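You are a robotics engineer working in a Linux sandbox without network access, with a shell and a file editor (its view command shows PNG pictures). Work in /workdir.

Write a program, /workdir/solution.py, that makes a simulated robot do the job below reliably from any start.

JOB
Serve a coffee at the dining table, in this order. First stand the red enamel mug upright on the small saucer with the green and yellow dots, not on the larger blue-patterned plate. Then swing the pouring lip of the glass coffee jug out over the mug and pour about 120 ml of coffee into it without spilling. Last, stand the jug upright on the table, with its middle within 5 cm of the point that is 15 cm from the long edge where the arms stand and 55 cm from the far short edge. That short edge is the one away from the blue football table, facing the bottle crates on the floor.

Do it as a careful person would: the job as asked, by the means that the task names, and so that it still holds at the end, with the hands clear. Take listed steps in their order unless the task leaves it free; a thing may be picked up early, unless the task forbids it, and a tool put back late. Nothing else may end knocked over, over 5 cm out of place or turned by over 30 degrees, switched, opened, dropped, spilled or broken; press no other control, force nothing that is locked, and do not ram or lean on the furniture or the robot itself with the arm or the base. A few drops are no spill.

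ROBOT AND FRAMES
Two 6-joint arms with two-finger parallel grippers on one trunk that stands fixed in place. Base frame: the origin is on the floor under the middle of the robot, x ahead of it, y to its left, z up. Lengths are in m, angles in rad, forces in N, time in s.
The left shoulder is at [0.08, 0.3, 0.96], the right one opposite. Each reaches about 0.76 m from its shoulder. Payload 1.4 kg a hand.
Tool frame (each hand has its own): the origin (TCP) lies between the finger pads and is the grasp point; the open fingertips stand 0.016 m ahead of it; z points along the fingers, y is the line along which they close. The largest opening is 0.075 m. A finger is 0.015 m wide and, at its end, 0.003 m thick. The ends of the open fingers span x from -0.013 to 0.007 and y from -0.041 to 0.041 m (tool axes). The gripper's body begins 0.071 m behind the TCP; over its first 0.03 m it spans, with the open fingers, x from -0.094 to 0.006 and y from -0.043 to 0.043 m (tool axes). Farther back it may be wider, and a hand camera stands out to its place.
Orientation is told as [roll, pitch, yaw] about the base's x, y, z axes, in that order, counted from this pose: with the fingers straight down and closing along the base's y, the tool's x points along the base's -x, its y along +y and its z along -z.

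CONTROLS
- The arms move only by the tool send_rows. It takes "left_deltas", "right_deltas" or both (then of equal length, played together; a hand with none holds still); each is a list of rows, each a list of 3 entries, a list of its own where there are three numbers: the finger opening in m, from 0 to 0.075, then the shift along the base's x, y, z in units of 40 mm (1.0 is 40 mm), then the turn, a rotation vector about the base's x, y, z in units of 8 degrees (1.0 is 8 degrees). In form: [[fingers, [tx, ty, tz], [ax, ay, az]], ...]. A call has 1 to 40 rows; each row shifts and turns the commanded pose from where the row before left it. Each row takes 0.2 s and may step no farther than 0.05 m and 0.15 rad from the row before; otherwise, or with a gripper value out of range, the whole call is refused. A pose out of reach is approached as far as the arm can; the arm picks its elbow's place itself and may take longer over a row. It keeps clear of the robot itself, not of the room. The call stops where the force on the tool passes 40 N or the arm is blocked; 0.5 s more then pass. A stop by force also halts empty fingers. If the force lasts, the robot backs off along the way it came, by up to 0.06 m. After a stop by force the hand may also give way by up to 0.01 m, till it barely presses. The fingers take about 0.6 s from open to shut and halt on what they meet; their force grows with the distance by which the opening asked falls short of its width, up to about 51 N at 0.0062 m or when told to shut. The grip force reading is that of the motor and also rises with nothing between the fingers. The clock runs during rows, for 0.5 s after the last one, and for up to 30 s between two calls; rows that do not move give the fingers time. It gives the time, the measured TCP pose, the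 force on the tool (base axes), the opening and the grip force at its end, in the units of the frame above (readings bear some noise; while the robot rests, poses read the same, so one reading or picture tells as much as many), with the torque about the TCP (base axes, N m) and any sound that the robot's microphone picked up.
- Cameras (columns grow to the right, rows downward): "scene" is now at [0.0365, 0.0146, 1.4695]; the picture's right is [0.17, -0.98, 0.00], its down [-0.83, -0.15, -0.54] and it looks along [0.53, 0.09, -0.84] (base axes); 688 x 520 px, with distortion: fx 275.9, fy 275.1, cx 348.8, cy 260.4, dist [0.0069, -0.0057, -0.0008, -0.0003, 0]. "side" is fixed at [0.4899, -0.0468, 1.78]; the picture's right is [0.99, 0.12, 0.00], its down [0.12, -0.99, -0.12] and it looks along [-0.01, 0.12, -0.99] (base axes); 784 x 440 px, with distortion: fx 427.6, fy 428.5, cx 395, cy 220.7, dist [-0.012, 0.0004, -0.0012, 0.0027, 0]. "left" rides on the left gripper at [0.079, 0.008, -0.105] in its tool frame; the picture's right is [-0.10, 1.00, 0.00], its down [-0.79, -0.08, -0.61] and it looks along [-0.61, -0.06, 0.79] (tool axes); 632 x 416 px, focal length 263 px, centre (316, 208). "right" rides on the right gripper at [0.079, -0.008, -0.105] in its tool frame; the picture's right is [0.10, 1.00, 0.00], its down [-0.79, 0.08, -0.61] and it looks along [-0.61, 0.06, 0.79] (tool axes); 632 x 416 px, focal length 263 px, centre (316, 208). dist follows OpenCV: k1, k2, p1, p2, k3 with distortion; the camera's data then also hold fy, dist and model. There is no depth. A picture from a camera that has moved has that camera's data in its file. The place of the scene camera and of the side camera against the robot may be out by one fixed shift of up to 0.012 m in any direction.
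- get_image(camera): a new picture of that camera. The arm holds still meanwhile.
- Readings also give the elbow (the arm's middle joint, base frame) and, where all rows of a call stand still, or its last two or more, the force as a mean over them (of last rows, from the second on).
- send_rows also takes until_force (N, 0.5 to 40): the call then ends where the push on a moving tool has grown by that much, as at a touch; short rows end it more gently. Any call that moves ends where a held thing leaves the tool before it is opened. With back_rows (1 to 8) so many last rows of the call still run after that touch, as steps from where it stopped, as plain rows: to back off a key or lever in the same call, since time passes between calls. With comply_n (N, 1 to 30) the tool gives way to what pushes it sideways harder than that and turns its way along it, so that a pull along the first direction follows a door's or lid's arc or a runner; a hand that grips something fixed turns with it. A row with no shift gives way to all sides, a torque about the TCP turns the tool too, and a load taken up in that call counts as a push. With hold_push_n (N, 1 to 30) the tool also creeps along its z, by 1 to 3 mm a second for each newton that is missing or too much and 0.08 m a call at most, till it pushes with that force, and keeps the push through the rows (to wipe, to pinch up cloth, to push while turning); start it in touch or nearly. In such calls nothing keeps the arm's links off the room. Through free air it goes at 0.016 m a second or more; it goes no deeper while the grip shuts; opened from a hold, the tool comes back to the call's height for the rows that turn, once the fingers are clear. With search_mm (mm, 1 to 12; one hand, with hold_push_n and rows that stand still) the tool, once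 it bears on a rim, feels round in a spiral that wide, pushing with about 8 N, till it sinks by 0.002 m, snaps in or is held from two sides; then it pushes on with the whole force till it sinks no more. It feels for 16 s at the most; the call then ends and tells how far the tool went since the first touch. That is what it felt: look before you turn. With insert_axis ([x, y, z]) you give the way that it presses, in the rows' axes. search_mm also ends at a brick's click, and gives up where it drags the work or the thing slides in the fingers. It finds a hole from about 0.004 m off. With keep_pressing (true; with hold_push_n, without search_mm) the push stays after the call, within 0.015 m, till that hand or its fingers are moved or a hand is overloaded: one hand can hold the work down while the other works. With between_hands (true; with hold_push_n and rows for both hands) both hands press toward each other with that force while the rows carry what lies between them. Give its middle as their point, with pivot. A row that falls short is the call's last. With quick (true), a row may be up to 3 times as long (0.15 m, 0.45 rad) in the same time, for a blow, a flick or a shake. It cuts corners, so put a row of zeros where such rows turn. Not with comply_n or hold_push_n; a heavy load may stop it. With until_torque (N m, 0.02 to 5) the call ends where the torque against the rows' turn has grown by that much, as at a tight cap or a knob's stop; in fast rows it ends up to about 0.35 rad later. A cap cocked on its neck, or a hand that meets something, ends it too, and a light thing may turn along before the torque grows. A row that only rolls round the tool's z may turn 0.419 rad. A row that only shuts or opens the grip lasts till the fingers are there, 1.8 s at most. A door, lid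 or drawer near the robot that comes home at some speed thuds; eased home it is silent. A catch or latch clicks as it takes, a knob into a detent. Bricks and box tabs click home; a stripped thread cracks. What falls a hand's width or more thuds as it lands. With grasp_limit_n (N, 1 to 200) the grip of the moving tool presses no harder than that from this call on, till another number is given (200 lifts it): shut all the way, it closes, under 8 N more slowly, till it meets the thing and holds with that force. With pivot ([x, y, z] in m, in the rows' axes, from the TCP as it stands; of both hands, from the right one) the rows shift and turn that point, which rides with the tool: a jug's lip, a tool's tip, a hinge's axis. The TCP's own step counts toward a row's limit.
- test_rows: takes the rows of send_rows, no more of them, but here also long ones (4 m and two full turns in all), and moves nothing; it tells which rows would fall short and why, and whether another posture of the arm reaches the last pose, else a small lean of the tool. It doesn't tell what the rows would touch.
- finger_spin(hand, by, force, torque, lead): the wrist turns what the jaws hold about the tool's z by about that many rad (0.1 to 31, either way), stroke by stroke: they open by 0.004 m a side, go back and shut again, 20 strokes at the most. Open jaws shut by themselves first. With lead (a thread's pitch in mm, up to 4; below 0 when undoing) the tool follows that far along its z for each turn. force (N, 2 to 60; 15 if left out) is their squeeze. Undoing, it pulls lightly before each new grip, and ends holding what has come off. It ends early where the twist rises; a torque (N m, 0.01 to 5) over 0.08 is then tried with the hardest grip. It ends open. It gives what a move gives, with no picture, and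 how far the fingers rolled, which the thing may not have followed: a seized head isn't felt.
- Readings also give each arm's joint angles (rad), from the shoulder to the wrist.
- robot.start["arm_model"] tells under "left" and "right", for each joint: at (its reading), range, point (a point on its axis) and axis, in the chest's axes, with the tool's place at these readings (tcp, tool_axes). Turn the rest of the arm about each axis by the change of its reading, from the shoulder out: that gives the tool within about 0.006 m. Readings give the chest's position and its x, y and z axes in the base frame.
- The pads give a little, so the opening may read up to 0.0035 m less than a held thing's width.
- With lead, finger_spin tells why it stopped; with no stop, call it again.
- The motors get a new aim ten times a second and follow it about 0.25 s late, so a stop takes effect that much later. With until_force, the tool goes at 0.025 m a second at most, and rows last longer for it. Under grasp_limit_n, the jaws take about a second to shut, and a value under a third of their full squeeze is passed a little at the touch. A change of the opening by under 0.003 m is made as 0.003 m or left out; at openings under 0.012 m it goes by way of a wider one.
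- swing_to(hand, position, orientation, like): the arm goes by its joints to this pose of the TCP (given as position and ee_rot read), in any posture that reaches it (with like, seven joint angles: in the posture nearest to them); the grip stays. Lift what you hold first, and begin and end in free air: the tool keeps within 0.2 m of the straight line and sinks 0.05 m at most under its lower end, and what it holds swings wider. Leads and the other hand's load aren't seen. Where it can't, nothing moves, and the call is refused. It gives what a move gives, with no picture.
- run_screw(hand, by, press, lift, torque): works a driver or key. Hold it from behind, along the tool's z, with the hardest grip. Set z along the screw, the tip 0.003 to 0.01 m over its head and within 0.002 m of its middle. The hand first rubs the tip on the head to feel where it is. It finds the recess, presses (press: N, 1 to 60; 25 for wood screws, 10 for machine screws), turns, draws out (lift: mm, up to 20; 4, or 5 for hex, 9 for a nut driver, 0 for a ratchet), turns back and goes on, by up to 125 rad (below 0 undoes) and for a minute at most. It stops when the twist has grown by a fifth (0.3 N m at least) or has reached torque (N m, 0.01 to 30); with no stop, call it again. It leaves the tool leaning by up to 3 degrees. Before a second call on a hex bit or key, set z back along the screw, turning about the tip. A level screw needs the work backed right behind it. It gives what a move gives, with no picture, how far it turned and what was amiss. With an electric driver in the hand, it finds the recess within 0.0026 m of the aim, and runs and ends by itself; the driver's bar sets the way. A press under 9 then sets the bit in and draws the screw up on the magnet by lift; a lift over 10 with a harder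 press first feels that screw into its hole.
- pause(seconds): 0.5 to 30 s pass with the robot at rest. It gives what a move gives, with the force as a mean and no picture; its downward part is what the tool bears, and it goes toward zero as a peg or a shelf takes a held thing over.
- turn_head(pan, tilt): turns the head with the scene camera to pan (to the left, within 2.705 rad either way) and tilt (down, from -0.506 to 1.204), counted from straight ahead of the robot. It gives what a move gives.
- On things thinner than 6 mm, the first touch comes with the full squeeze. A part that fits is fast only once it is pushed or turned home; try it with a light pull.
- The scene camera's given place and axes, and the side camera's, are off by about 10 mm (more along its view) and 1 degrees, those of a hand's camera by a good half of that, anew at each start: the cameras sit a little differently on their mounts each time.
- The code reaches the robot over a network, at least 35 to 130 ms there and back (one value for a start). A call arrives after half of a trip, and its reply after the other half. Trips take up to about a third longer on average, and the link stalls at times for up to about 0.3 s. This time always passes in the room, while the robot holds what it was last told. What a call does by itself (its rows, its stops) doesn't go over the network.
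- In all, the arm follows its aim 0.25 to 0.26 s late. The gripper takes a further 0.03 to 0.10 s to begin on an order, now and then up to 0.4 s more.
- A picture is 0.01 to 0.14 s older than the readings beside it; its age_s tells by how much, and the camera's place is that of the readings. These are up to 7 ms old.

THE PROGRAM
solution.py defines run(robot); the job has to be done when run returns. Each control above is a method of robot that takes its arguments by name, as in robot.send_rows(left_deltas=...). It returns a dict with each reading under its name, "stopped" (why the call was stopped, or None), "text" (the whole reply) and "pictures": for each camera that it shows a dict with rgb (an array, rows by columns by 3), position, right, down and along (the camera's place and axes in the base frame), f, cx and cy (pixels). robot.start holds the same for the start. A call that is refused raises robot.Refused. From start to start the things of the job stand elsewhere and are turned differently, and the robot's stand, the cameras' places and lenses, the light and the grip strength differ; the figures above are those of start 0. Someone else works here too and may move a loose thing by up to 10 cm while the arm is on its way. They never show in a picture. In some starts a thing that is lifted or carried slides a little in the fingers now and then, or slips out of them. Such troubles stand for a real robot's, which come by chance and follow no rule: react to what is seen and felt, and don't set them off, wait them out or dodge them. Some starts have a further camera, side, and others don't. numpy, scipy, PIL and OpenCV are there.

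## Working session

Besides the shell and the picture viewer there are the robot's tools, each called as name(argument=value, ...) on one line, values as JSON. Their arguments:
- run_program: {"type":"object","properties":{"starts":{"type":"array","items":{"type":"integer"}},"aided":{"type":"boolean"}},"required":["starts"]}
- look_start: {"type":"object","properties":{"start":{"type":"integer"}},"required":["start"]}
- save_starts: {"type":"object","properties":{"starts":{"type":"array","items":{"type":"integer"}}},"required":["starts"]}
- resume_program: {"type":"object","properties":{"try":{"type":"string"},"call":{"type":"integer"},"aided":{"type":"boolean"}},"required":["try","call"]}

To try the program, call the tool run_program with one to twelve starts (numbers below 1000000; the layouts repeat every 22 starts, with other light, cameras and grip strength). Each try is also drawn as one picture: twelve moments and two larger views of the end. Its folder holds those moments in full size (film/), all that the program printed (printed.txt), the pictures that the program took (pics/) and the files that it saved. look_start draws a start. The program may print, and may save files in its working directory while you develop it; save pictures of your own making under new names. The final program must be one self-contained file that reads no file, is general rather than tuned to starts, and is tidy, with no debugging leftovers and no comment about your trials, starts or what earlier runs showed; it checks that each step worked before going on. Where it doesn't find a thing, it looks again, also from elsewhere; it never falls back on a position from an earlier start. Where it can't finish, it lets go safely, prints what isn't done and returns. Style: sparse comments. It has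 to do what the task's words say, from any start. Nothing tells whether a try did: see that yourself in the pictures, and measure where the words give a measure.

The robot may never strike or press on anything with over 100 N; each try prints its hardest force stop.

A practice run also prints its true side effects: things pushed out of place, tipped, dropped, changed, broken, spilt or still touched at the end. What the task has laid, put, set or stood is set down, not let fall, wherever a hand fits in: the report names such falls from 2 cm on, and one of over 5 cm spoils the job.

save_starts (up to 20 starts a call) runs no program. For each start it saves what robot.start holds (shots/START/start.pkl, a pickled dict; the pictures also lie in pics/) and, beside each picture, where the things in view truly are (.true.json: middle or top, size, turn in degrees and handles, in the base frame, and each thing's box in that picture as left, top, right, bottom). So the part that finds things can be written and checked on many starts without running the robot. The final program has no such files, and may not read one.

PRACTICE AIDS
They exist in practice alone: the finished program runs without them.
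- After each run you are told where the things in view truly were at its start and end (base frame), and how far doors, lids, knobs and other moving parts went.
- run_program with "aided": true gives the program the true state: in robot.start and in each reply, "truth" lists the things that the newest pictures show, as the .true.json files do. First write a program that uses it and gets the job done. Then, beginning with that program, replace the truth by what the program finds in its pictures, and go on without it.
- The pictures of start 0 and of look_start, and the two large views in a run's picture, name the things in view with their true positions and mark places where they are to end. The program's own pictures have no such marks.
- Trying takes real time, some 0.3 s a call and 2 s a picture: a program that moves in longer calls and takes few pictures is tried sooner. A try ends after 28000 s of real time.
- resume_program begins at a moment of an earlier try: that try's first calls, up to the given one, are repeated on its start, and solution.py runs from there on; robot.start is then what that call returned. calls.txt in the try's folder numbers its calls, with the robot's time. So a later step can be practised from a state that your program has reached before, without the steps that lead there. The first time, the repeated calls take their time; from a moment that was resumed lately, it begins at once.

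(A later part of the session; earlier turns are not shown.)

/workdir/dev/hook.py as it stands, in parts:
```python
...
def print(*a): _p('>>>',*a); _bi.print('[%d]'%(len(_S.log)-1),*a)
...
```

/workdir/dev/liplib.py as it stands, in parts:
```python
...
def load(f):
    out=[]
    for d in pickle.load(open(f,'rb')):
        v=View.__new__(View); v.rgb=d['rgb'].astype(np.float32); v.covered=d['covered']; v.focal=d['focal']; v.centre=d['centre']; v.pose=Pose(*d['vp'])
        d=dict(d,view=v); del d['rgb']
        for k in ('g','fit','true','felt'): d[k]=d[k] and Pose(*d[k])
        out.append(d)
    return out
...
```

```bash
cd /workdir; cat > /tmp/t.py <<'EOF'
import pickle,numpy as np,collections
np.set_printoptions(precision=1,suppress=True,linewidth=200)
R=pickle.load(open('/tmp/lipS0.pkl','rb'))+pickle.load(open('/tmp/lipS1.pkl','rb'))
def st(name,E):
    h=1e3*np.hypot(*np.array(E)[:,:2].T); print('%-22s n %d horizontal err: median %.1f 90%% %.1f 97%% %.1f max %.1f'%(name,len(h),*np.percentile(h,[50,90,97,100])))
for first in (True,False):
    S=[r for r in R if r['first']==first]; print('first',first)
    st('felt',[r['felt'] for r in S])
    for k,n in enumerate(('used','from felt','narrow from felt')): st(n,[r['e'][k] for r in S])
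    st('best of used, felt',[r['e'][int(r['q'][1]>r['q'][0])] for r in S])
    st('best of used, narrow',[r['e'][2*int(r['q'][2]>r['q'][0])] for r in S])
    for w in (0.2,0.35):
        st('felt search, range %.2f'%w,[r['e'][1]+w*r['sight']*((r['felt']-r['e'][1])@r['sight']) for r in S])
        st('narrow, range %.2f'%w,[r['e'][2]+w*r['sight']*((r['felt']-r['e'][2])@r['sight']) for r in S])
    for lo,hi in ((0,.6),(.6,.8),(.8,.95),(.95,1.1)):
        T=[r for r in S if lo<=r['shown']<hi]
        if T: st(' shown %.2f-%.2f'%(lo,hi),[r['e'][1] for r in T])
    print(' range err mean,sd',[ (round(1e3*np.mean(x),1),round(1e3*np.std(x),1)) for x in ([r['e'][1]@r['sight'] for r in S],[r['felt']@r['sight'] for r in S])])
EOF
python3 /tmp/t.py
```

```text
first True
felt                   n 70 horizontal err: median 9.3 90% 17.4 97% 25.7 max 119.9
used                   n 70 horizontal err: median 6.6 90% 13.7 97% 28.0 max 77.5
from felt              n 70 horizontal err: median 6.8 90% 14.0 97% 27.9 max 77.3
narrow from felt       n 70 horizontal err: median 6.4 90% 13.6 97% 24.8 max 76.7
best of used, felt     n 70 horizontal err: median 6.6 90% 14.0 97% 27.9 max 77.5
best of used, narrow   n 70 horizontal err: median 6.6 90% 13.7 97% 28.0 max 77.5
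felt search, range 0.20 n 70 horizontal err: median 5.5 90% 13.0 97% 23.1 max 83.8
narrow, range 0.20     n 70 horizontal err: median 5.3 90% 12.4 97% 20.8 max 83.3
felt search, range 0.35 n 70 horizontal err: median 5.3 90% 13.4 97% 19.6 max 88.6
narrow, range 0.35     n 70 horizontal err: median 5.1 90% 10.9 97% 17.7 max 88.2
 shown 0.00-0.60       n 11 horizontal err: median 19.9 90% 28.0 97% 32.8 max 34.8
 shown 0.60-0.80       n 31 horizontal err: median 6.6 90% 9.6 97% 17.9 max 77.3
 shown 0.80-0.95       n 12 horizontal err: median 5.8 90% 9.4 97% 11.4 max 12.4
 shown 0.95-1.10       n 16 horizontal err: median 5.8 90% 10.5 97% 12.6 max 13.3
 range err mean,sd [(np.float64(-3.2), np.float64(18.8)), (np.float64(-8.0), np.float64(20.0))]
first False
felt                   n 360 horizontal err: median 7.2 90% 16.4 97% 21.0 max 25.7
used                   n 360 horizontal err: median 3.9 90% 7.0 97% 13.2 max 23.4
from felt              n 360 horizontal err: median 4.2 90% 7.2 97% 11.6 max 16.7
narrow from felt       n 360 horizontal err: median 4.0 90% 6.9 97% 9.9 max 18.2
best of used, felt     n 360 horizontal err: median 4.1 90% 7.0 97% 9.8 max 16.6
best of used, narrow   n 360 horizontal err: median 3.9 90% 6.5 97% 8.0 max 15.7
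felt search, range 0.20 n 360 horizontal err: median 3.6 90% 6.7 97% 9.5 max 15.8
narrow, range 0.20     n 360 horizontal err: median 3.5 90% 6.8 97% 8.6 max 15.8
felt search, range 0.35 n 360 horizontal err: median 3.3 90% 6.8 97% 8.7 max 15.1
narrow, range 0.35     n 360 horizontal err: median 3.3 90% 6.9 97% 8.5 max 15.1
 shown 0.00-0.60       n 10 horizontal err: median 4.7 90% 12.1 97% 15.2 max 16.6
 shown 0.60-0.80       n 96 horizontal err: median 4.3 90% 6.6 97% 9.1 max 16.7
 shown 0.80-0.95       n 137 horizontal err: median 4.9 90% 9.8 97% 12.3 max 16.2
 shown 0.95-1.10       n 117 horizontal err: median 3.7 90% 6.2 97% 7.2 max 8.4
 range err mean,sd [(np.float64(0.3), np.float64(5.3)), (np.float64(-5.4), np.float64(5.0))]
```

```bash
cd /workdir && wc -l src/*.py && cat src/f_job.py
```

```text
  222 src/a_math.py
  228 src/b_view.py
  283 src/c_things.py
  171 src/d_rig.py
  312 src/e_plan.py
  388 src/f_job.py
 1604 total

# ---------------------------------------------------------------- the job

WANTED_ML = 120
ML_PER_RAD = 600
JUG_GOAL = np.r_[np.array([0.15, 0.55]) - TABLE_HALF, 0]
JUG_MIDDLE = -0.014 * X


def on_table(pose):
    return upright([*pose.p[:2], TABLE_Z], pose.yaw)


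def apart(a, b):
    return norm((a.p - b.p)[..., :2])


def parked(arm):
    return as_right(arm.hand, Pose([0.21, -0.47, 0.97], pointing(-0.85, rad(84))))


def see(view, thing, outline, guess, search):
    """The thing near where it is expected, as a hand's camera sees it."""
    fit = fit_near(view, outline, guess, search)
    if fit.quality < (0.36 if search is FIRST_LOOK else 0.26) or norm(fit.pose.up - guess.up) > 0.35:
        raise Trouble(f"the {thing.name} is not where it was expected")
    return fit.pose


def dose_tilts(rest, onset, extra):
    """A short, full stream, since a trickle would run down the glass; then time for the waves to die down."""
    start = onset + rad(7)
    return np.r_[np.linspace(rest, start, 4)[1:3], np.linspace(start + extra, start, 1 + int(extra / 0.0267))[::-1],
                 np.linspace(start + extra, rest, 4)[1:], [rest] * 7]


class Job:
    def __init__(self, robot):
        self.rig = Rig(robot)
        self.things = self.mug, self.saucer, self.jug = Mug(), Saucer(), Jug()
        self.table = self.room = self.pan = self.onset = None
        self.depths, self.poured, self.served, self.surveyed = [], 0.0, False, False
        self.setbacks = self.strokes = 0

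    # ------------------------------------------------------------ looking

    def begin(self):
        """Clear the view, and find each hand's camera on the way."""
        for arm in self.rig.arms:
            if not arm.lens:
                pictures = [self.rig.picture(arm.hand)]
                arm.move(arm.aim + 0.08 * Z)
                pictures.append(self.rig.picture(arm.hand))
                arm.move(parked(arm))
                arm.calibrate([*pictures, self.rig.picture(arm.hand)])
        best = NO_FIT
        for pan in (0, -0.2, 0.2, -0.4, 0.4):
            view = self.rig.look(pan)
            stated = view.pose
            fit = find_table(view)
            if fit.quality > best.quality:
                best, self.pan, mount = fit, pan, stated.inverse @ view.pose
            if best.quality > 0.33:
                break
        if best.quality < 0.2:
            raise Trouble("the table's edges are not to be seen")
        self.table, self.rig.head_mount = best.pose, mount

    def spot(self, view, thing):
        """The thing in a view of the whole table, or None."""
        guesses = [fit.pose for fit in candidates(view, self.table, thing)]
        recalled = [on_table(pose) for pose in (thing.pose, thing is self.saucer and self.mug.pose) if pose]
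        fit = best_of([fit_near(view, thing.body, guess, FROM_ABOVE) for guess in guesses + recalled])
        if fit.quality < thing.plain and thing is self.mug and guesses:
            fit = mug_askew(view, guesses[0].p)
        if fit.quality < thing.plain:
            return None
        pose = with_handle(view, thing, fit.pose)
        return pose if thing is self.mug and pose.tilt > rad(12) else on_table(pose)

    def survey(self):
        """Park both arms and find everything anew, turning the head where something does not show."""
        if not self.table:
            self.begin()
        for arm in self.rig.arms:
            self.travel(arm, parked(arm))
        whole = self.rig.look(self.pan)
        for thing in self.things:
            for pan in (0, 0.35, -0.35, 0.7, -0.7):
                view = self.rig.look(self.pan + pan) if pan else whole
                pose = self.spot(view, thing)
                if pose:
                    break
            else:
                raise Trouble(f"the {thing.name} is not to be seen on the table")
            thing.pose = pose
            if thing is self.jug:
                self.depths.append(coffee_in_jug(view, pose))
        if apart(self.mug.pose, self.saucer.pose) < 0.05:
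            self.mug.pose += SEAT
        self.room = Room(self.rig, self.table, whole, self.things, self.room)

    # ------------------------------------------------------------ moving and gripping

    def travel(self, arm, goal, opening=OPEN):
        arm.opening = opening
        if norm(goal.p - arm.aim.p) > 0.001:
            arm.move(*(free_way(self.room, arm, goal) if self.room else [goal]))

    def take(self, arm, thing, hold, grip, route):
        """Steer the fingers to a grip and shut them. Gives the grip that was got."""
        self.travel(arm, backed_off(thing.pose @ grip), hold.opening)
        seen = see(arm.look(), thing, thing.outline, thing.pose, FIRST_LOOK)
        if apart(seen, thing.pose) > 0.045 + 0.01 * self.setbacks or norm(step(thing.pose, seen)[1]) > 0.4:
            raise Trouble(f"the {thing.name} has been moved")
        arm.align(thing.pose, seen, grip)
        grip = rocked(self.room, arm, thing, hold, grip, route)
        for distance in (0.045, 0.018, 0):
            if slack(arm.hand, seen @ grip) < 0:
                raise Trouble(f"the {thing.name} is out of reach")
            arm.settle(backed_off(seen @ grip, distance))
            before, seen = seen, see(arm.look(), thing, thing.outline, seen, NEXT_LOOK)
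            if norm((seen @ grip).p - (before @ grip).p) > 0.011 + 0.25 * distance:
                raise Trouble(f"the {thing.name} has shifted")
        arm.grip(0)
        view = arm.look()
        seen = see(view, thing, thing.outline, seen, NEXT_LOOK)
        held = seen.inverse @ view.hand
        if not hold.widths[0] < arm.width < hold.widths[1] or norm(held.p - grip.p) > 0.012:
            raise Trouble(f"the grip on the {thing.name} is not sound")
        arm.align(thing.pose, seen, held)
        return held

    def carry(self, arm, thing, held, route, land):
        """Take a thing along a route in one call, lifting it first and setting it down if it is to land."""
        tools, load = [arm.own(pose @ held) for pose in route], Load(thing.weight, held.inverse(MIDDLE))
        lifting = not arm.laden
        if lifting and min(slack(arm.hand, tool, load) for tool in (arm.aim, *tools)) < -0.025:
            raise Trouble(f"the {thing.name} cannot be carried with this grip")
        arm.load = load
        commands = arm.taking_up(4)[1:] if lifting else []
        commands += arm.course(tools, 0.08, 0.4, 33 - len(commands))
        try:
            arm.send(commands + (arm.taking_up(6)[::-1] if land else commands[-1:]))
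        finally:
            if land or not arm.laden:
                thing.pose = on_table(arm.common(arm.aim) @ held.inverse)
        if land:
            self.let_go(arm)

    def let_go(self, arm):
        arm.load, arm.twist, arm.offset = NO_LOAD, Pose(), arm.offset / 2
        if not arm.opening:
            arm.grip(min(arm.width + 0.032, 0.06))
        if arm.opening < OPEN:
            way = backed_off(arm.aim, 0.05), backed_off(arm.aim)
            arm.move(*(relieved(arm, pose, pose.p, [X, Y, Z]) for pose in way), speed=0.1)
            arm.opening = OPEN

    def shift(self, thing, stroke, onto_saucer=False):
        """Move a thing by its rim, low over the table; should that fail, take it back."""
        if stroke.cost >= HOPELESS:
            raise Trouble(f"no hand can move the {thing.name} by its rim")
        arm, route = stroke.arm, stroke.route
        higher = np.maximum(soft(apart(route, self.saucer.pose), 0.2, 0.14), soft(route.tilt, 0, 0.6))
        aloft = route + along(Z, LIFT + 0.029 * higher * (thing is self.mug))
        held = self.take(arm, thing, BY_RIM, stroke.grip, aloft)
        try:
            self.carry(arm, thing, held, [*aloft] + [route[-1]] * (not onto_saucer), not onto_saucer)
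            if onto_saucer:
                self.seat_mug(arm, held, aloft[-1])
        finally:
            if arm.laden:
                reached = norm(arm.own(aloft @ held).p - arm.aim.p).argmin()
                self.carry(arm, thing, held, [*aloft[reached::-1], route[0]], True)

    # ------------------------------------------------------------ the mug

    def seat_mug(self, arm, held, over):
        """Lower the mug into the saucer's well while the other hand's camera sees both."""
        watcher, saucer, self.mug.pose = self.rig.other(arm), self.saucer.pose, over
        hand = arm_balls(arm.hand, arm.pose)
        busy = np.vstack([hand, arm_balls(arm.hand, backed_off(arm.pose + -0.03 * Z))])
        wanted = np.vstack([saucer(ring(0.09, 0.02, 12)), over(ring(0.05, MUG_TOP))])
        self.travel(watcher, plan_watch(self.room, watcher, saucer(MIDDLE), wanted, busy, hand[1:], rad(32))[0])
        link, search = Pose(), FIRST_LOOK
        for attempt in range(5):
            view, felt = watcher.look(), arm.pose @ held.inverse
            mug = see(view, self.mug, self.mug.body, link @ felt, search)
            view.cover_balls(mug.place(self.mug.balls))
            saucer = see(view, self.saucer, self.saucer.body, saucer, search)
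            link, search = mug @ felt.inverse, NEXT_LOOK
            shift = saucer(SEAT) - mug.p
            if norm(shift[:2]) > 0.12:
                raise Trouble("the saucer has been moved")
            righted = arm.pose.turned(between(mug.up, unit(saucer.up + 0.3 * Z)), felt.p)
            goal = relieved(arm, righted + shift, felt.p + shift, [Z])
            if norm(shift[:2]) < 0.003 + 0.002 * attempt and shift[2] > -0.016:
                arm.nudge(goal + -0.002 * Z)
                arm.send(arm.taking_up(2)[::-1])
                return self.let_go(arm)
            if norm(shift[:2]) > 0.012:
                arm.nudge(goal + max(0.025, -shift[2]) * Z)
            arm.settle(goal + 0.009 * Z)
        raise Trouble("the mug does not come over the saucer")

    def place_mug(self):
        mug, saucer = self.mug, self.saucer
        if apart(mug.pose, saucer.pose) < 0.018 and mug.pose.tilt < 0.1:
            return True
        turns = rad(np.arange(-105, 106, 15))
        crosswise = cos(mug.pose.yaw + turns - self.table.yaw - pi / 2) ** 2
        routes = bowed_routes(self.room, mug, saucer.pose(SEAT), turns, 0.3 * abs(turns) + crosswise, [saucer])
        stroke = plan_stroke(self.room, mug, *routes)
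        if not stroke.whole:
            stroke.route.p[-1, 2] = TABLE_Z
        self.shift(mug, stroke, stroke.whole)
        return False

    # ------------------------------------------------------------ the coffee

    def jug_stroke(self, stands, costs):
        """One stroke by the rim toward the best of these poses."""
        turns = wrap(stands.yaw - self.jug.pose.yaw)
        turns, i = np.r_[turns, turns - 2 * pi * np.sign(turns)], np.tile(np.arange(len(turns)), 2)
        costs = costs[i] + 0.9 * abs(turns) + 7 * apart(stands, self.jug.pose)[i]
        best = np.argsort(costs)[:150]
        routes = bowed_routes(self.room, self.jug, stands.p[i[best]], turns[best], costs[best])
        return plan_stroke(self.room, self.jug, *routes)

    def serve(self):
        if self.served:
            return True
        if not self.place_mug():
            return False
        room, jug, rim = self.room, self.jug, self.mug.pose(MUG_TOP * Z)
        _, arm, grip, azimuth = plan_pour(room, jug, rim)
        over = pouring(rim, azimuth, READY_TILT) @ tipped(-READY_TILT)
        cost = plan_carry(room, arm, jug, grip, jug.pose, over)[1] + stand_costs(room, arm, jug, grip, jug.pose)
        if cost > 4 + 2 * self.strokes:
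            stands, costs = free_stands(room, jug, jug.pose.p)
            costs += sum(stand_costs(room, arm, jug, grip, stands @ upright(0 * Z, yaw)) for yaw in (-0.17, 0.17))
            costs += room.doubt(stands) + remoteness(jug, stands) + 0.7 * abs(wrap(stands.yaw - azimuth))
            stroke = self.jug_stroke(stands, costs)
            if stroke.cost < min(cost + 6, HOPELESS) or cost >= HOPELESS:
                self.shift(jug, stroke)
                self.strokes += 1
                return False
        held = self.take(arm, jug, BY_HANDLE, grip, pour_poses(rim, azimuth)[1:])
        try:
            self.carry(arm, jug, held, plan_carry(room, arm, jug, held, jug.pose, over)[0], False)
            self.pour(arm, held, azimuth)
        finally:
            for _ in range(3):
                if arm.laden:
                    self.put_jug(arm, held, over)
        return False

    def watch_mug(self, watcher):
        """The watching hand's view, set right by the mug that it shows."""
        view, mug = watcher.look(), self.mug.pose
        seen = see(view, self.mug, self.mug.body, mug, FIRST_LOOK)
        view.pose = view.pose.turned(between(seen.up, Z), seen.p) + (mug.p - seen.p)
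        self.poured = coffee_in_mug(view, mug)
        self.jug.weight = Jug.weight - 0.0098 * self.poured
        view.cover_balls(mug.place(self.mug.balls))
        return view

    def pour(self, arm, held, azimuth):
        """Pour in doses; between them the other hand's camera reads the mug and steers the lip."""
        watcher, mug, rim = self.rig.other(arm), self.mug.pose, self.mug.pose(MUG_TOP * Z)
        self.travel(watcher, watch_pour(self.room, arm, self.jug, rim, held, azimuth)[0])
        arm.check_hold()
        held = tipped(arm.wedged).inverse @ held
        arm.move(arm.own(pouring(rim, azimuth, READY_TILT) @ held), speed=0.06, spin=0.35)
        self.onset = self.onset or rad(56.3 - 850 * (np.median(self.depths) - 0.044))
        link, misreadings, attempt, dosed = None, [0.0], 0, False
        while attempt < 7 and self.onset < rad(80):
            view, felt = self.watch_mug(watcher), arm.common(arm.pose) @ held.inverse
            if self.poured > WANTED_ML - 8:
                self.served = True
                return
            arm.check_hold()
            if not link and apart(mug, see(view, self.saucer, self.saucer.body, mug + -SEAT, NEXT_LOOK)) > 0.03:
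                raise Trouble("the mug is off the saucer")
            jug = see(view, self.jug, jug_mouth, link @ felt if link else felt, NEXT_LOOK if link else FIRST_LOOK)
            if norm((lowest_of_rim(jug) - lowest_of_rim(felt))[:2]) > 0.045 + 0.005 * self.setbacks:
                raise Trouble("the lip is not where the arm should have it")
            link = jug @ felt.inverse
            if not dosed:
                misreadings.append(jug.tilt - felt.tilt)
                tilt = felt.tilt + np.mean(misreadings) + rad(2)
            rest, extra = max(tilt, self.onset - rad(12)), min(WANTED_ML - self.poured, 75) / ML_PER_RAD
            miss = pouring(rim, azimuth, tilt)(JUG_LIP) - lowest_of_rim(jug)
            dose = tipping(arm.aim, held, azimuth, tilt, dose_tilts(tilt, self.onset, extra))
            if rest - tilt < rad(3) and norm(miss) < 0.005 + 0.001 * attempt and slack(arm.hand, dose, arm.load).min() > -0.03:
                self.dose(arm, dose)
                self.onset, attempt, dosed = self.onset + extra, 0, True
            else:
                aim = arm.aim + miss * (1 if attempt == 0 else 0.75)
                dose = tipping(aim, held, azimuth, tilt, dose_tilts(rest, self.onset, extra))
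                lip = (aim @ held.inverse)(JUG_LIP)
                swing = relief(arm, dose, lip, [Z])
                arm.move(dose[-1].turned(turn(swing), lip), speed=0.05, spin=0.2)
                tilt, azimuth, attempt = rest, azimuth + swing[2], attempt + 1
        raise Trouble("the lip does not come over the mug" if attempt else "no more coffee comes")

    def dose(self, arm, poses):
        try:
            arm.send(braced(arm.hand, poses, arm.load))
        except Trouble:
            arm.move(poses[-1])
            raise

    def put_jug(self, arm, grip, over):
        """Stand the jug on its goal or as near to it as this hand can; with the mug still to fill, where it stood."""
        room, jug, watcher = self.room, self.jug, self.rig.other(arm)
        # Of a jug that has tipped in the fingers, the table rights the last few degrees.
        pitch = np.clip(arm.wedged - rad(12), 0, LEAN)
        held, lean = tipped(pitch).inverse @ grip, LEAN - pitch
        here = arm.common(arm.aim) @ held.inverse
        if norm((here(JUG_LIP) - over(JUG_LIP))[:2]) > 0.1:
            over = upright(here.p + 0.02 * Z, here.yaw)
        goal, yaw = (self.table(JUG_GOAL), over.yaw) if self.served else (jug.pose(JUG_MIDDLE), jug.pose.yaw)
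        stands, costs = free_stands(room, jug, goal)
        off, stands = norm(stands.p - goal), stands @ Pose(-JUG_MIDDLE)
        costs += stand_costs(room, arm, jug, held, stands, lean) + 0.5 * abs(wrap(stands.yaw - yaw))
        again = remoteness(jug, stands) + fetch_costs(room, arm, jug, grip, stands)
        costs += (off > 0.001) * (3 + 10 * off + room.doubt(stands) + again)
        best = np.argsort(costs)[:8]
        routes, extra = zip(*(plan_carry(room, arm, jug, held, stands[i], over, lean) for i in best))
        i = np.argmin(costs[best] + extra)
        route = [*routes[i][::-1], *(stands[best[i]] + [0.008 * Z, 0 * Z])]
        try:
            arm.move(arm.aim + 0.02 * Z, arm.own(route[0] @ held), speed=0.06, spin=0.35)
            self.travel(watcher, parked(watcher))
            self.carry(arm, jug, held, route, True)
        except Trouble as trouble:
            print(trouble)
            arm.failures.append(arm.aim.up)

    def place_jug(self):
        if not self.place_mug():
            return False
        goal = self.table(JUG_GOAL)
        if norm(self.jug.pose(JUG_MIDDLE) - goal) < 0.018:
            return True
        yaws = self.jug.pose.yaw + rad(np.arange(-60, 61, 10))
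        self.shift(self.jug, self.jug_stroke(upright(goal, yaws) @ Pose(-JUG_MIDDLE), 0 * yaws))
        return False

    # ------------------------------------------------------------ the whole

    def recover(self, trouble):
        print(trouble)
        self.setbacks += 1
        for arm in self.rig.arms:
            if not isinstance(trouble, Slip):
                arm.failures.append(arm.aim.up)
            try:
                self.let_go(arm)
            except Trouble as further:
                print(further)

    def see_through(self, work):
        """Look and act until the step is seen to be done."""
        self.setbacks = self.strokes = 0
        for _ in range(20):
            try:
                if not self.surveyed:
                    self.survey()
                self.surveyed = False
                self.surveyed = work()
            except Trouble as trouble:
                self.recover(trouble)
            if self.surveyed or self.setbacks > 9:
                break
        return self.surveyed


def run(robot):
    job = Job(robot)
    steps = [(job.place_mug, "the mug is not on the saucer"), (job.serve, "the coffee is not poured"),
             (job.place_jug, "the jug is not in its place")]
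    while steps and job.see_through(steps[0][0]):
        steps.pop(0)
    for _, undone in steps:
        print("Not done:", undone)
```

```bash
cd /workdir && cat src/e_plan.py
```

```text
# ---------------------------------------------------------------- planning
# An ease is 1 well within reach and clear of everything, and below 0 where a pose cannot be had.

HEAD_POLE = np.array([[0, 0, z, 0.07] for z in np.arange(0.9, 1.6, 0.1)])
TRUNK_FRONT = 0.22
HOPELESS = 50
PROGRESS = np.linspace(0, 1, 11)
STAND_OFF, LIFT = 0.085, 0.016
READY_TILT, LEAN = rad(25), rad(14)
FULCRUM = np.array([-0.056, 0, ROD_Z - ROD])

# The opening to come with, the widths of a sound grip, the line in the tool frame that it may rock about, and its dips.
Hold = namedtuple("Hold", "opening widths hinge axis least_dip best_dip")
BY_RIM = Hold(0.04, (0.002, 0.012), 0 * Z, Y, rad(38), rad(53))
BY_HANDLE = Hold(0.03, (0.012, 0.0195), -0.024 * Z, turn(Y, rad(27)) @ X, rad(-1), rad(8))


def strain(ease):
    return 9 * (1 - np.clip(ease, -1, 1)) ** 3 + HOPELESS * (ease < 0)


class Room:
    """The space left by the table, the job's things, the arms, and all else on the table that is not wood.

    What a view does not show is taken over from the room as it was before.
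    """

    def __init__(self, rig, table, view, things, before):
        self.rig, self.table, self.things = rig, table, things
        self.corner = np.r_[-TABLE_HALF - 0.1, 0]
        cells = self.corner + 0.01 * np.moveaxis(np.indices((105, 165, 30)), 0, -1)
        top = table(cells[:, :, 0])
        for thing in things:
            for part in filter(None, (thing.body, thing.handle)):
                view.cover(thing.pose(part(thing.pose.inverse(view.pose.p))[:, 0]))
        stood = np.min([norm(top - thing.pose.p) for thing in things], 0) < 0.06
        self.unseen = ~view.shows(view.project(top)) & ~stood & (before.unseen if before else True)

        r, g, b = tones(view, table)
        foreign = np.float32(cv2.blur(np.hypot((g - 0.55 * r - 0.45 * b) / 0.08, (r - b) / 0.22), (3, 3)) > 1)
        foreign = cv2.morphologyEx(foreign, cv2.MORPH_OPEN, np.ones((3, 3)))
        solid = (probe(view, foreign, table(cells)) > 0.5) & (abs(cells) < [*TABLE_HALF - 0.03, 0.16]).all(-1)
        solid[..., 0] = binary_opening(solid[..., 0], np.ones((2, 2))) & (top[..., 0] > TRUNK_FRONT)
        bowls = binary_opening(solid[..., 7], np.ones((9, 9)))
        solid[bowls, :8] = True
        self.solid = np.where(view.shows(view.project(table(cells))), solid, before.solid) if before else solid
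        self.distances = 0.01 * distance_transform_edt(~np.logical_and.accumulate(self.solid, 2))

    def cells(self, points):
        return np.moveaxis(self.table.inverse(points) - self.corner, -1, 0) / 0.01

    def doubt(self, stands):
        """The cost of standing a thing where the table has not been seen."""
        feet = self.cells(stands.p[..., None, :] + ring(0.045, 0, 12))[:2]
        return 60 * map_coordinates(np.float32(self.unseen), feet, order=1, mode="nearest").mean(-1)

    def clearance(self, balls, skip=(), extra=HEAD_POLE):
        clutter = map_coordinates(self.distances, self.cells(balls[..., :3]), order=1, mode="nearest") - balls[..., 3]
        known = [thing.pose.place(thing.balls) for thing in self.things if thing not in skip]
        return np.minimum(clutter.min(-1), gap(balls, np.vstack([*known, extra])))

    def arm_clearance(self, arm, poses, skip=()):
        balls, other = arm_balls(arm.hand, poses), self.rig.other(arm)
        local = self.table.inverse(balls[..., :3])
        outside = np.concatenate([abs(local[..., :2]) - TABLE_HALF, local[..., 2:]], -1).clip(0)
        robot = np.vstack([HEAD_POLE, arm_balls(other.hand, other.pose)])
        return np.minimum((norm(outside) - balls[..., 3]).min(-1), self.clearance(balls, skip, robot))

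    def ease(self, arm, poses, skip=(), load=NO_LOAD):
        reach = slack(arm.hand, arm.own(poses), load)
        return np.minimum(reach / 0.2, self.arm_clearance(arm, poses, skip) / 0.03).clip(max=1) * arm.trust(poses)

    def elbow_room(self, thing, poses, skip=()):
        """How far a thing stays from all others and from the table's edges."""
        inside = (TABLE_HALF - abs(self.table.inverse(poses.p)[..., :2])).min(-1) - 0.04
        return np.minimum(self.clearance(poses.place(thing.balls), (thing, *skip)), inside)

    def squeeze(self, thing, routes, skip=()):
        """The cost of routes that pass nearer to something than they begin and end."""
        room = self.elbow_room(thing, routes, skip)
        wanted = np.minimum(np.minimum(room[..., :1], room[..., -1:]), 0.03)
        return 150 * (wanted - room).clip(0).max(-1)


def backed_off(grip, distance=STAND_OFF):
    """On the way to a grip, along the middle line of the wedge-shaped fingers."""
    return grip @ Pose([-min(0.36 * distance, 0.018), 0, -distance])


def relief(arm, poses, pivot, axes):
    """The least turn about a pivot, round one of these axes, that keeps all the poses off the arm's limits."""
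    twists = np.multiply.outer(rad(np.arange(-15, 16)), axes).reshape(-1, 3)
    reach = slack(arm.hand, poses.turned(turn(twists)[:, None], pivot), arm.load).min(1)
    return twists[np.argmax(reach.clip(max=0.06) - 0.05 * norm(twists))]


def relieved(arm, pose, pivot, axes):
    return pose.turned(turn(relief(arm, pose, pivot, axes)), pivot)


def free_way(room, arm, goal):
    """Poses along a swing of the joints, bent as little as keeps the arm clear."""
    first, last = (joints_for(arm.hand, pose)[0] for pose in (arm.aim, goal))
    t = np.linspace(0, 1, 21)[:, None]
    bends = np.stack(combinations((0, -0.25, -0.5, 0.25), (0, -0.12, -0.25, -0.5, -0.8), (0, -0.2, 0.3, 0.6),
                                  (0, 0.4), [0], [0]), 1)
    angles = first + t * (last - first) + sin(pi * t) * bends[:, None]
    poses = chain(arm.hand, angles)[0]
    clear = room.arm_clearance(arm, poses)
    gone = np.pad(norm(np.diff(poses.p, axis=1)).cumsum(1), ((0, 0), (1, 0)))
    wanted = np.minimum(np.minimum(clear[:, :1] + 0.3 * gone, clear[:, -1:] + 0.3 * (gone[:, -1:] - gone)), 0.05)
    limits = np.minimum(angles - np.maximum(JOINT_LOW, [-3, -3, 0.35, -3, -3, -3]), JOINT_HIGH - angles).min(-1)
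    cost = 100 * (wanted - clear).clip(0).max(1) + norm(bends) + HOPELESS * (limits[:, 1:-1].min(1) < 0)
    return [*poses[cost.argmin(), 1:-1], goal]


def routes_from(start, places, turns, bows):
    """Routes of a thing, each bowed out of the straight line. One that is askew is righted in their first half."""
    askew = turn_vector(between(Z, start.up))
    start = start.turned(turn(-askew), start(MIDDLE))
    line_to = start.p + PROGRESS[:, None] * (places - start.p)[..., None, :]
    routes = upright(line_to + sin(pi * PROGRESS)[:, None] * bows[:, None], start.yaw + np.outer(turns, PROGRESS))
    return routes.turned(turn(askew, soft(PROGRESS, 0.5, 0)), routes(MIDDLE))


def bowed_routes(room, thing, places, turns, costs, skip=()):
    """The cheapest routes of a thing to any of these places and turns."""
    i, bow = combinations(np.arange(len(turns)), (0, -0.04, -0.08, 0.04))
    routes = routes_from(thing.pose, (places + 0 * level(turns))[i], turns[i], along(room.table.R[:, 0], bow))
    costs = costs[i] + 8 * abs(bow) + room.squeeze(thing, routes + LIFT * Z, skip)
    best = np.argsort(costs)[:24]
    return routes[best], costs[best]


Stroke = namedtuple("Stroke", "cost arm grip route whole")


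def remoteness(thing, stands):
    """The cost of having to take a thing up by its rim at these poses."""
    rims = stands.p + thing.pinch[1] * Z
    reach = np.max([slack(hand, Pose(rims, pointing(bearing(hand, rims), rad(42)))) for hand in SIDE], 0)
    return 4 * soft(reach, 0.4, -0.2) ** 2 + 12 * soft(reach, 0, -0.2)


def awkwardness(hold, grips):
    dip = np.arcsin(-grips.up[..., 2])
    return 3 * (dip - hold.best_dip) ** 2 + 5 * (dip < hold.least_dip)


def rocked(room, arm, thing, hold, grip, route):
    """The grip, rocked about its hinge as far as the thing's route needs."""
    rocks = rad(np.arange(-10, 11, 2))
    grips, load = grip @ Pose().turned(turn(hold.axis, rocks), hold.hinge), Load(thing.weight, grip.inverse(MIDDLE))
    ease = np.min([room.ease(arm, pose @ grips, [thing], load) for pose in (thing.pose, *route)], 0)
    return grips[np.argmin(strain(ease) + awkwardness(hold, grips) + 6 * abs(rocks))]


def plan_stroke(room, thing, routes, costs):
    """The pinch on the rim that takes a thing farthest along one of its routes."""
    side, dip, angle = combinations((-1, 1), rad([34, 42, 50, 58, 68]), rad(np.arange(0, 360, 10)))
    grips = Pose(thing.pinch[0] * level(angle + side * pi / 2) + thing.pinch[1] * Z,
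                 turn(level(angle), side * thing.lean) @ pointing(angle, dip))
    short = 1.5 + 5 * (1 - PROGRESS) + room.doubt(routes) + remoteness(thing, routes)
    short += HOPELESS * ((room.elbow_room(thing, routes) < 0.015) | (routes.tilt > 0.1))
    short[:, 0], short[:, -1] = HOPELESS, 0
    strokes, awkward = [], awkwardness(BY_RIM, grips)
    for arm in room.rig.arms:
        tools = thing.pose @ grips
        first = np.min([room.ease(arm, tools, [thing]), room.ease(arm, backed_off(tools), [thing]),
                        gap(grips.place(HAND_BALLS), thing.balls[2:]) / 0.012], 0)
        fit = np.argsort(strain(first) + awkward)[:80]
        held = grips[fit][:, None]
        ease = room.ease(arm, (routes + LIFT * Z)[:, None] @ held, [thing], Load(thing.weight, held.inverse(MIDDLE)))
        ease = np.minimum(np.minimum.accumulate(ease, -1), first[fit, None])
        cost = (costs[:, None] + short)[:, None] + strain(ease) + awkward[fit, None]
        route, grip, end = np.unravel_index(cost.argmin(), cost.shape)
        strokes.append(Stroke(cost.min(), arm, held[grip, 0], routes[route, :end + 1], PROGRESS[end] == 1))
    return min(strokes, key=lambda stroke: stroke.cost)


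def plan_watch(room, arm, target, wanted, busy, blockers, lowest, facing=None):
    """A pose from which this hand's camera sees the wanted points, clear of the busy balls; and its cost."""
    yaw, elevation, distance, aside, roll = combinations(
        bearing(arm.hand, target) + rad(np.arange(-90, 91, 10)), lowest + rad([0, 6, 12]), (0.25, 0.3, 0.35, 0.41),
        (-0.45, 0, 0.45), rad([-75, -50, -25, 0, 25, 50, 75]))
    sight = Pose(target, pointing(yaw, elevation, roll)).back(distance)
    poses = sight @ Pose(R=turn(X, aside) @ turn(Y, rad(15))) @ Pose(-arm.mount.p)
    cost = 5 * (distance - 0.25) + 0.6 * abs(aside) + 0.3 * abs(roll) + (elevation - lowest)
    if facing is not None:
        cost += 4 * (abs(wrap(yaw - facing)) - rad(55)).clip(0) ** 2 + HOPELESS * (abs(wrap(yaw - facing)) > rad(95))
    cost += strain(np.minimum(slack(arm.hand, poses) / 0.15, room.clearance(arm_balls(arm.hand, poses)) / 0.04))
    keep = cost < cost.min() + 6
    poses, sight, cost = poses[keep], sight[keep], cost[keep]
    cost += strain((gap(arm_balls(arm.hand, poses), busy) - 0.055) / 0.07) + strain(arm.trust(poses))
    cost += 6 * (1 - arm.lens.shows(arm.lens.project(poses.inverse[:, None](wanted))).mean(1))
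    cost += 60 * (-gap(sight.place(np.outer(np.arange(0.03, 0.2, 0.03), [0, 0, 1, 0.15])), blockers)).clip(0)
    return poses[cost.argmin()], cost.min()


def handle_grip(hand, dip):
    """Fingers above and below the whole of the handle's top bar, from the side that faces the robot."""
    axes = turn(X, dip) @ pointing(-pi / 2, 0, -pi / 2) @ turn(Y, rad(-27))
    return as_right(hand, Pose([-0.0845, 0, ROD_Z], axes) @ Pose(-BY_HANDLE.hinge))


def tipped(angle):
    """The jug tipped forward over the lower finger."""
    return Pose().turned(turn(Y, angle), FULCRUM)


def pouring(rim, azimuth, tilt):
    """The jug's pose with its lip over the mug, as low as its belly allows."""
    height = np.interp(tilt, rad([25, 40, 48, 55, 65, 75]), [0.125, 0.078, 0.063, 0.055, 0.046, 0.041])
    return Pose(rim + along(Z, height) - 0.008 * level(azimuth), turn(Z, azimuth) @ turn(Y, tilt)) @ Pose(-JUG_LIP)


def tipping(tool, held, azimuth, now, tilts):
    """Tool poses that tip the jug about its lip, which sinks as the belly rises."""
    lip = (tool @ held.inverse)(JUG_LIP)
    drop = pouring(lip, azimuth, tilts)(JUG_LIP) - pouring(lip, azimuth, now)(JUG_LIP)
    return tool.turned(turn(level(azimuth + pi / 2), tilts - now), lip) + drop


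def pour_poses(rim, azimuth):
    """The jug's poses from its arrival to the steepest tilt."""
    jugs = pouring(rim, azimuth, np.r_[READY_TILT, READY_TILT, rad([43, 55, 68, 78])])
    return jugs @ tipped(np.r_[-READY_TILT - LEAN, np.zeros(5)])


def lowest_of_rim(jug):
    return jug(JUG_LIP * Z) + JUG_LIP[0] * unit(jug.up[2] * jug.up - Z)


def pour_costs(room, arm, jug, rim, grip, azimuths):
    """The arm stalls where it has to rest with too much sag, so that counts as well."""
    tools = pour_poses(rim, azimuths[:, None]) @ grip
    load = Load(jug.weight, grip.inverse(MIDDLE))
    sag = norm(braced(arm.hand, tools, load).p - tools.p)[:, :4].max(1)
    return strain(np.minimum(room.ease(arm, tools, [jug], load).min(1), (0.073 - sag) / 0.014))


def watch_pour(room, arm, jug, rim, grip, azimuth):
    jugs = pour_poses(rim, azimuth)
    hands = arm_balls(arm.hand, jugs @ grip)
    busy = np.concatenate([hands, jugs.place(jug.balls)], 1).reshape(-1, 4)
    wanted = np.vstack([rim + ring(0.05, 0, 12), jugs[2](ring(0.05, 0.094)), jugs[2](ring(0.05, 0.02))])
    return plan_watch(room, room.rig.other(arm), rim, wanted, busy, hands[2], rad(47), azimuth + pi)


Pour = namedtuple("Pour", "cost arm grip azimuth")


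def plan_pour(room, jug, rim):
    """Which hand pours, with which grip and toward where, so that the other can watch."""
    options = []
    for arm in room.rig.arms:
        azimuths = -SIDE[arm.hand] * rad(np.arange(0, 150, 3))
        for dip in rad([0, 8, 16]):
            grip = handle_grip(arm.hand, dip)
            costs = pour_costs(room, arm, jug, rim, grip, azimuths) + fetch_costs(room, arm, jug, grip, jug.pose)
            costs += 3.5 * (arm.hand == "left") - dip
            options += [Pour(cost, arm, grip, azimuth) for cost, azimuth in zip(costs, azimuths) if cost < HOPELESS]
    best = Pour(HOPELESS, None, None, None)
    for option in sorted(options, key=lambda option: option.cost)[:32]:
        if option.cost + 1 < best.cost:
            cost = option.cost + watch_pour(room, option.arm, jug, rim, option.grip, option.azimuth)[1]
            best = option._replace(cost=cost) if cost < best.cost else best
    if not best.arm:
        raise Trouble("neither hand can pour where the mug stands")
    return best


def leaned(grip, lean, dip):
    """The jug leaned back in the hand, with the fingers dipped to spare the wrist."""
    return tipped(-lean).turned(turn(unit(np.cross(Z, grip.up)), dip), grip.p)


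def stand_costs(room, arm, jug, grip, stands, lean=LEAN):
    """The cost of taking the jug up, or setting it down, by its handle at these poses."""
    tools, load = stands @ grip, Load(jug.weight, grip.inverse(MIDDLE))
    lifted = (stands + 0.03 * Z) @ leaned(grip, lean, rad(3)) @ grip
    return strain(np.min([room.ease(arm, backed_off(tools), [jug]), room.ease(arm, tools, [jug], load),
                          room.ease(arm, lifted, [jug], load)], 0))


def fetch_costs(room, arm, jug, grip, stands):
    """The cost of getting hold of the jug at these poses, by its handle or else by its rim."""
    return np.minimum(stand_costs(room, arm, jug, grip, stands), remoteness(jug, stands))


def free_stands(room, jug, place):
    """Poses for the jug at and around a place, and how cramped each one is."""
    x, y, yaw = combinations(np.arange(-4, 5) * 0.03, np.arange(-8, 9) * 0.04, rad(np.arange(-180, 180, 10)))
    stands = upright(place + np.c_[x, y, 0 * x] @ room.table.R.T, yaw)
    spare = room.elbow_room(jug, stands)
    return stands[spare > 0.005], 60 * (0.035 - spare[spare > 0.005]).clip(0)


def plan_carry(room, arm, jug, grip, stand, over, lean=LEAN):
    """The jug's poses from just above its stand to over the mug, and their cost.

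    It leans back on the way, so that it stays on the fingers and keeps its coffee should the grip give.
    """
    rise, bow, hop, dip = combinations((0.04, 0.08, 0.12), (0, -0.05, 0.05), (0, 0.04), rad([0, 3, 6, 9]))
    bows = along(room.table.R[:, 0], bow) + along(Z, hop)
    routes = routes_from(stand, over.p, wrap(over.yaw - stand.yaw) + 0 * bow, bows)[:, [0, *range(len(PROGRESS))]]
    heights = np.c_[0.03 + 0 * rise, np.outer(rise, 1 - PROGRESS)]
    routes = (routes + along(Z, heights)) @ leaned(grip, lean, dip)[:, None]
    ease = room.ease(arm, routes @ grip, [jug], Load(jug.weight, grip.inverse(MIDDLE))).min(1)
    cost = strain(ease) + room.squeeze(jug, routes[:, 1:]) + 6 * (rise + abs(bow) + hop) + 12 * dip
    return routes[cost.argmin()], cost.min()
```

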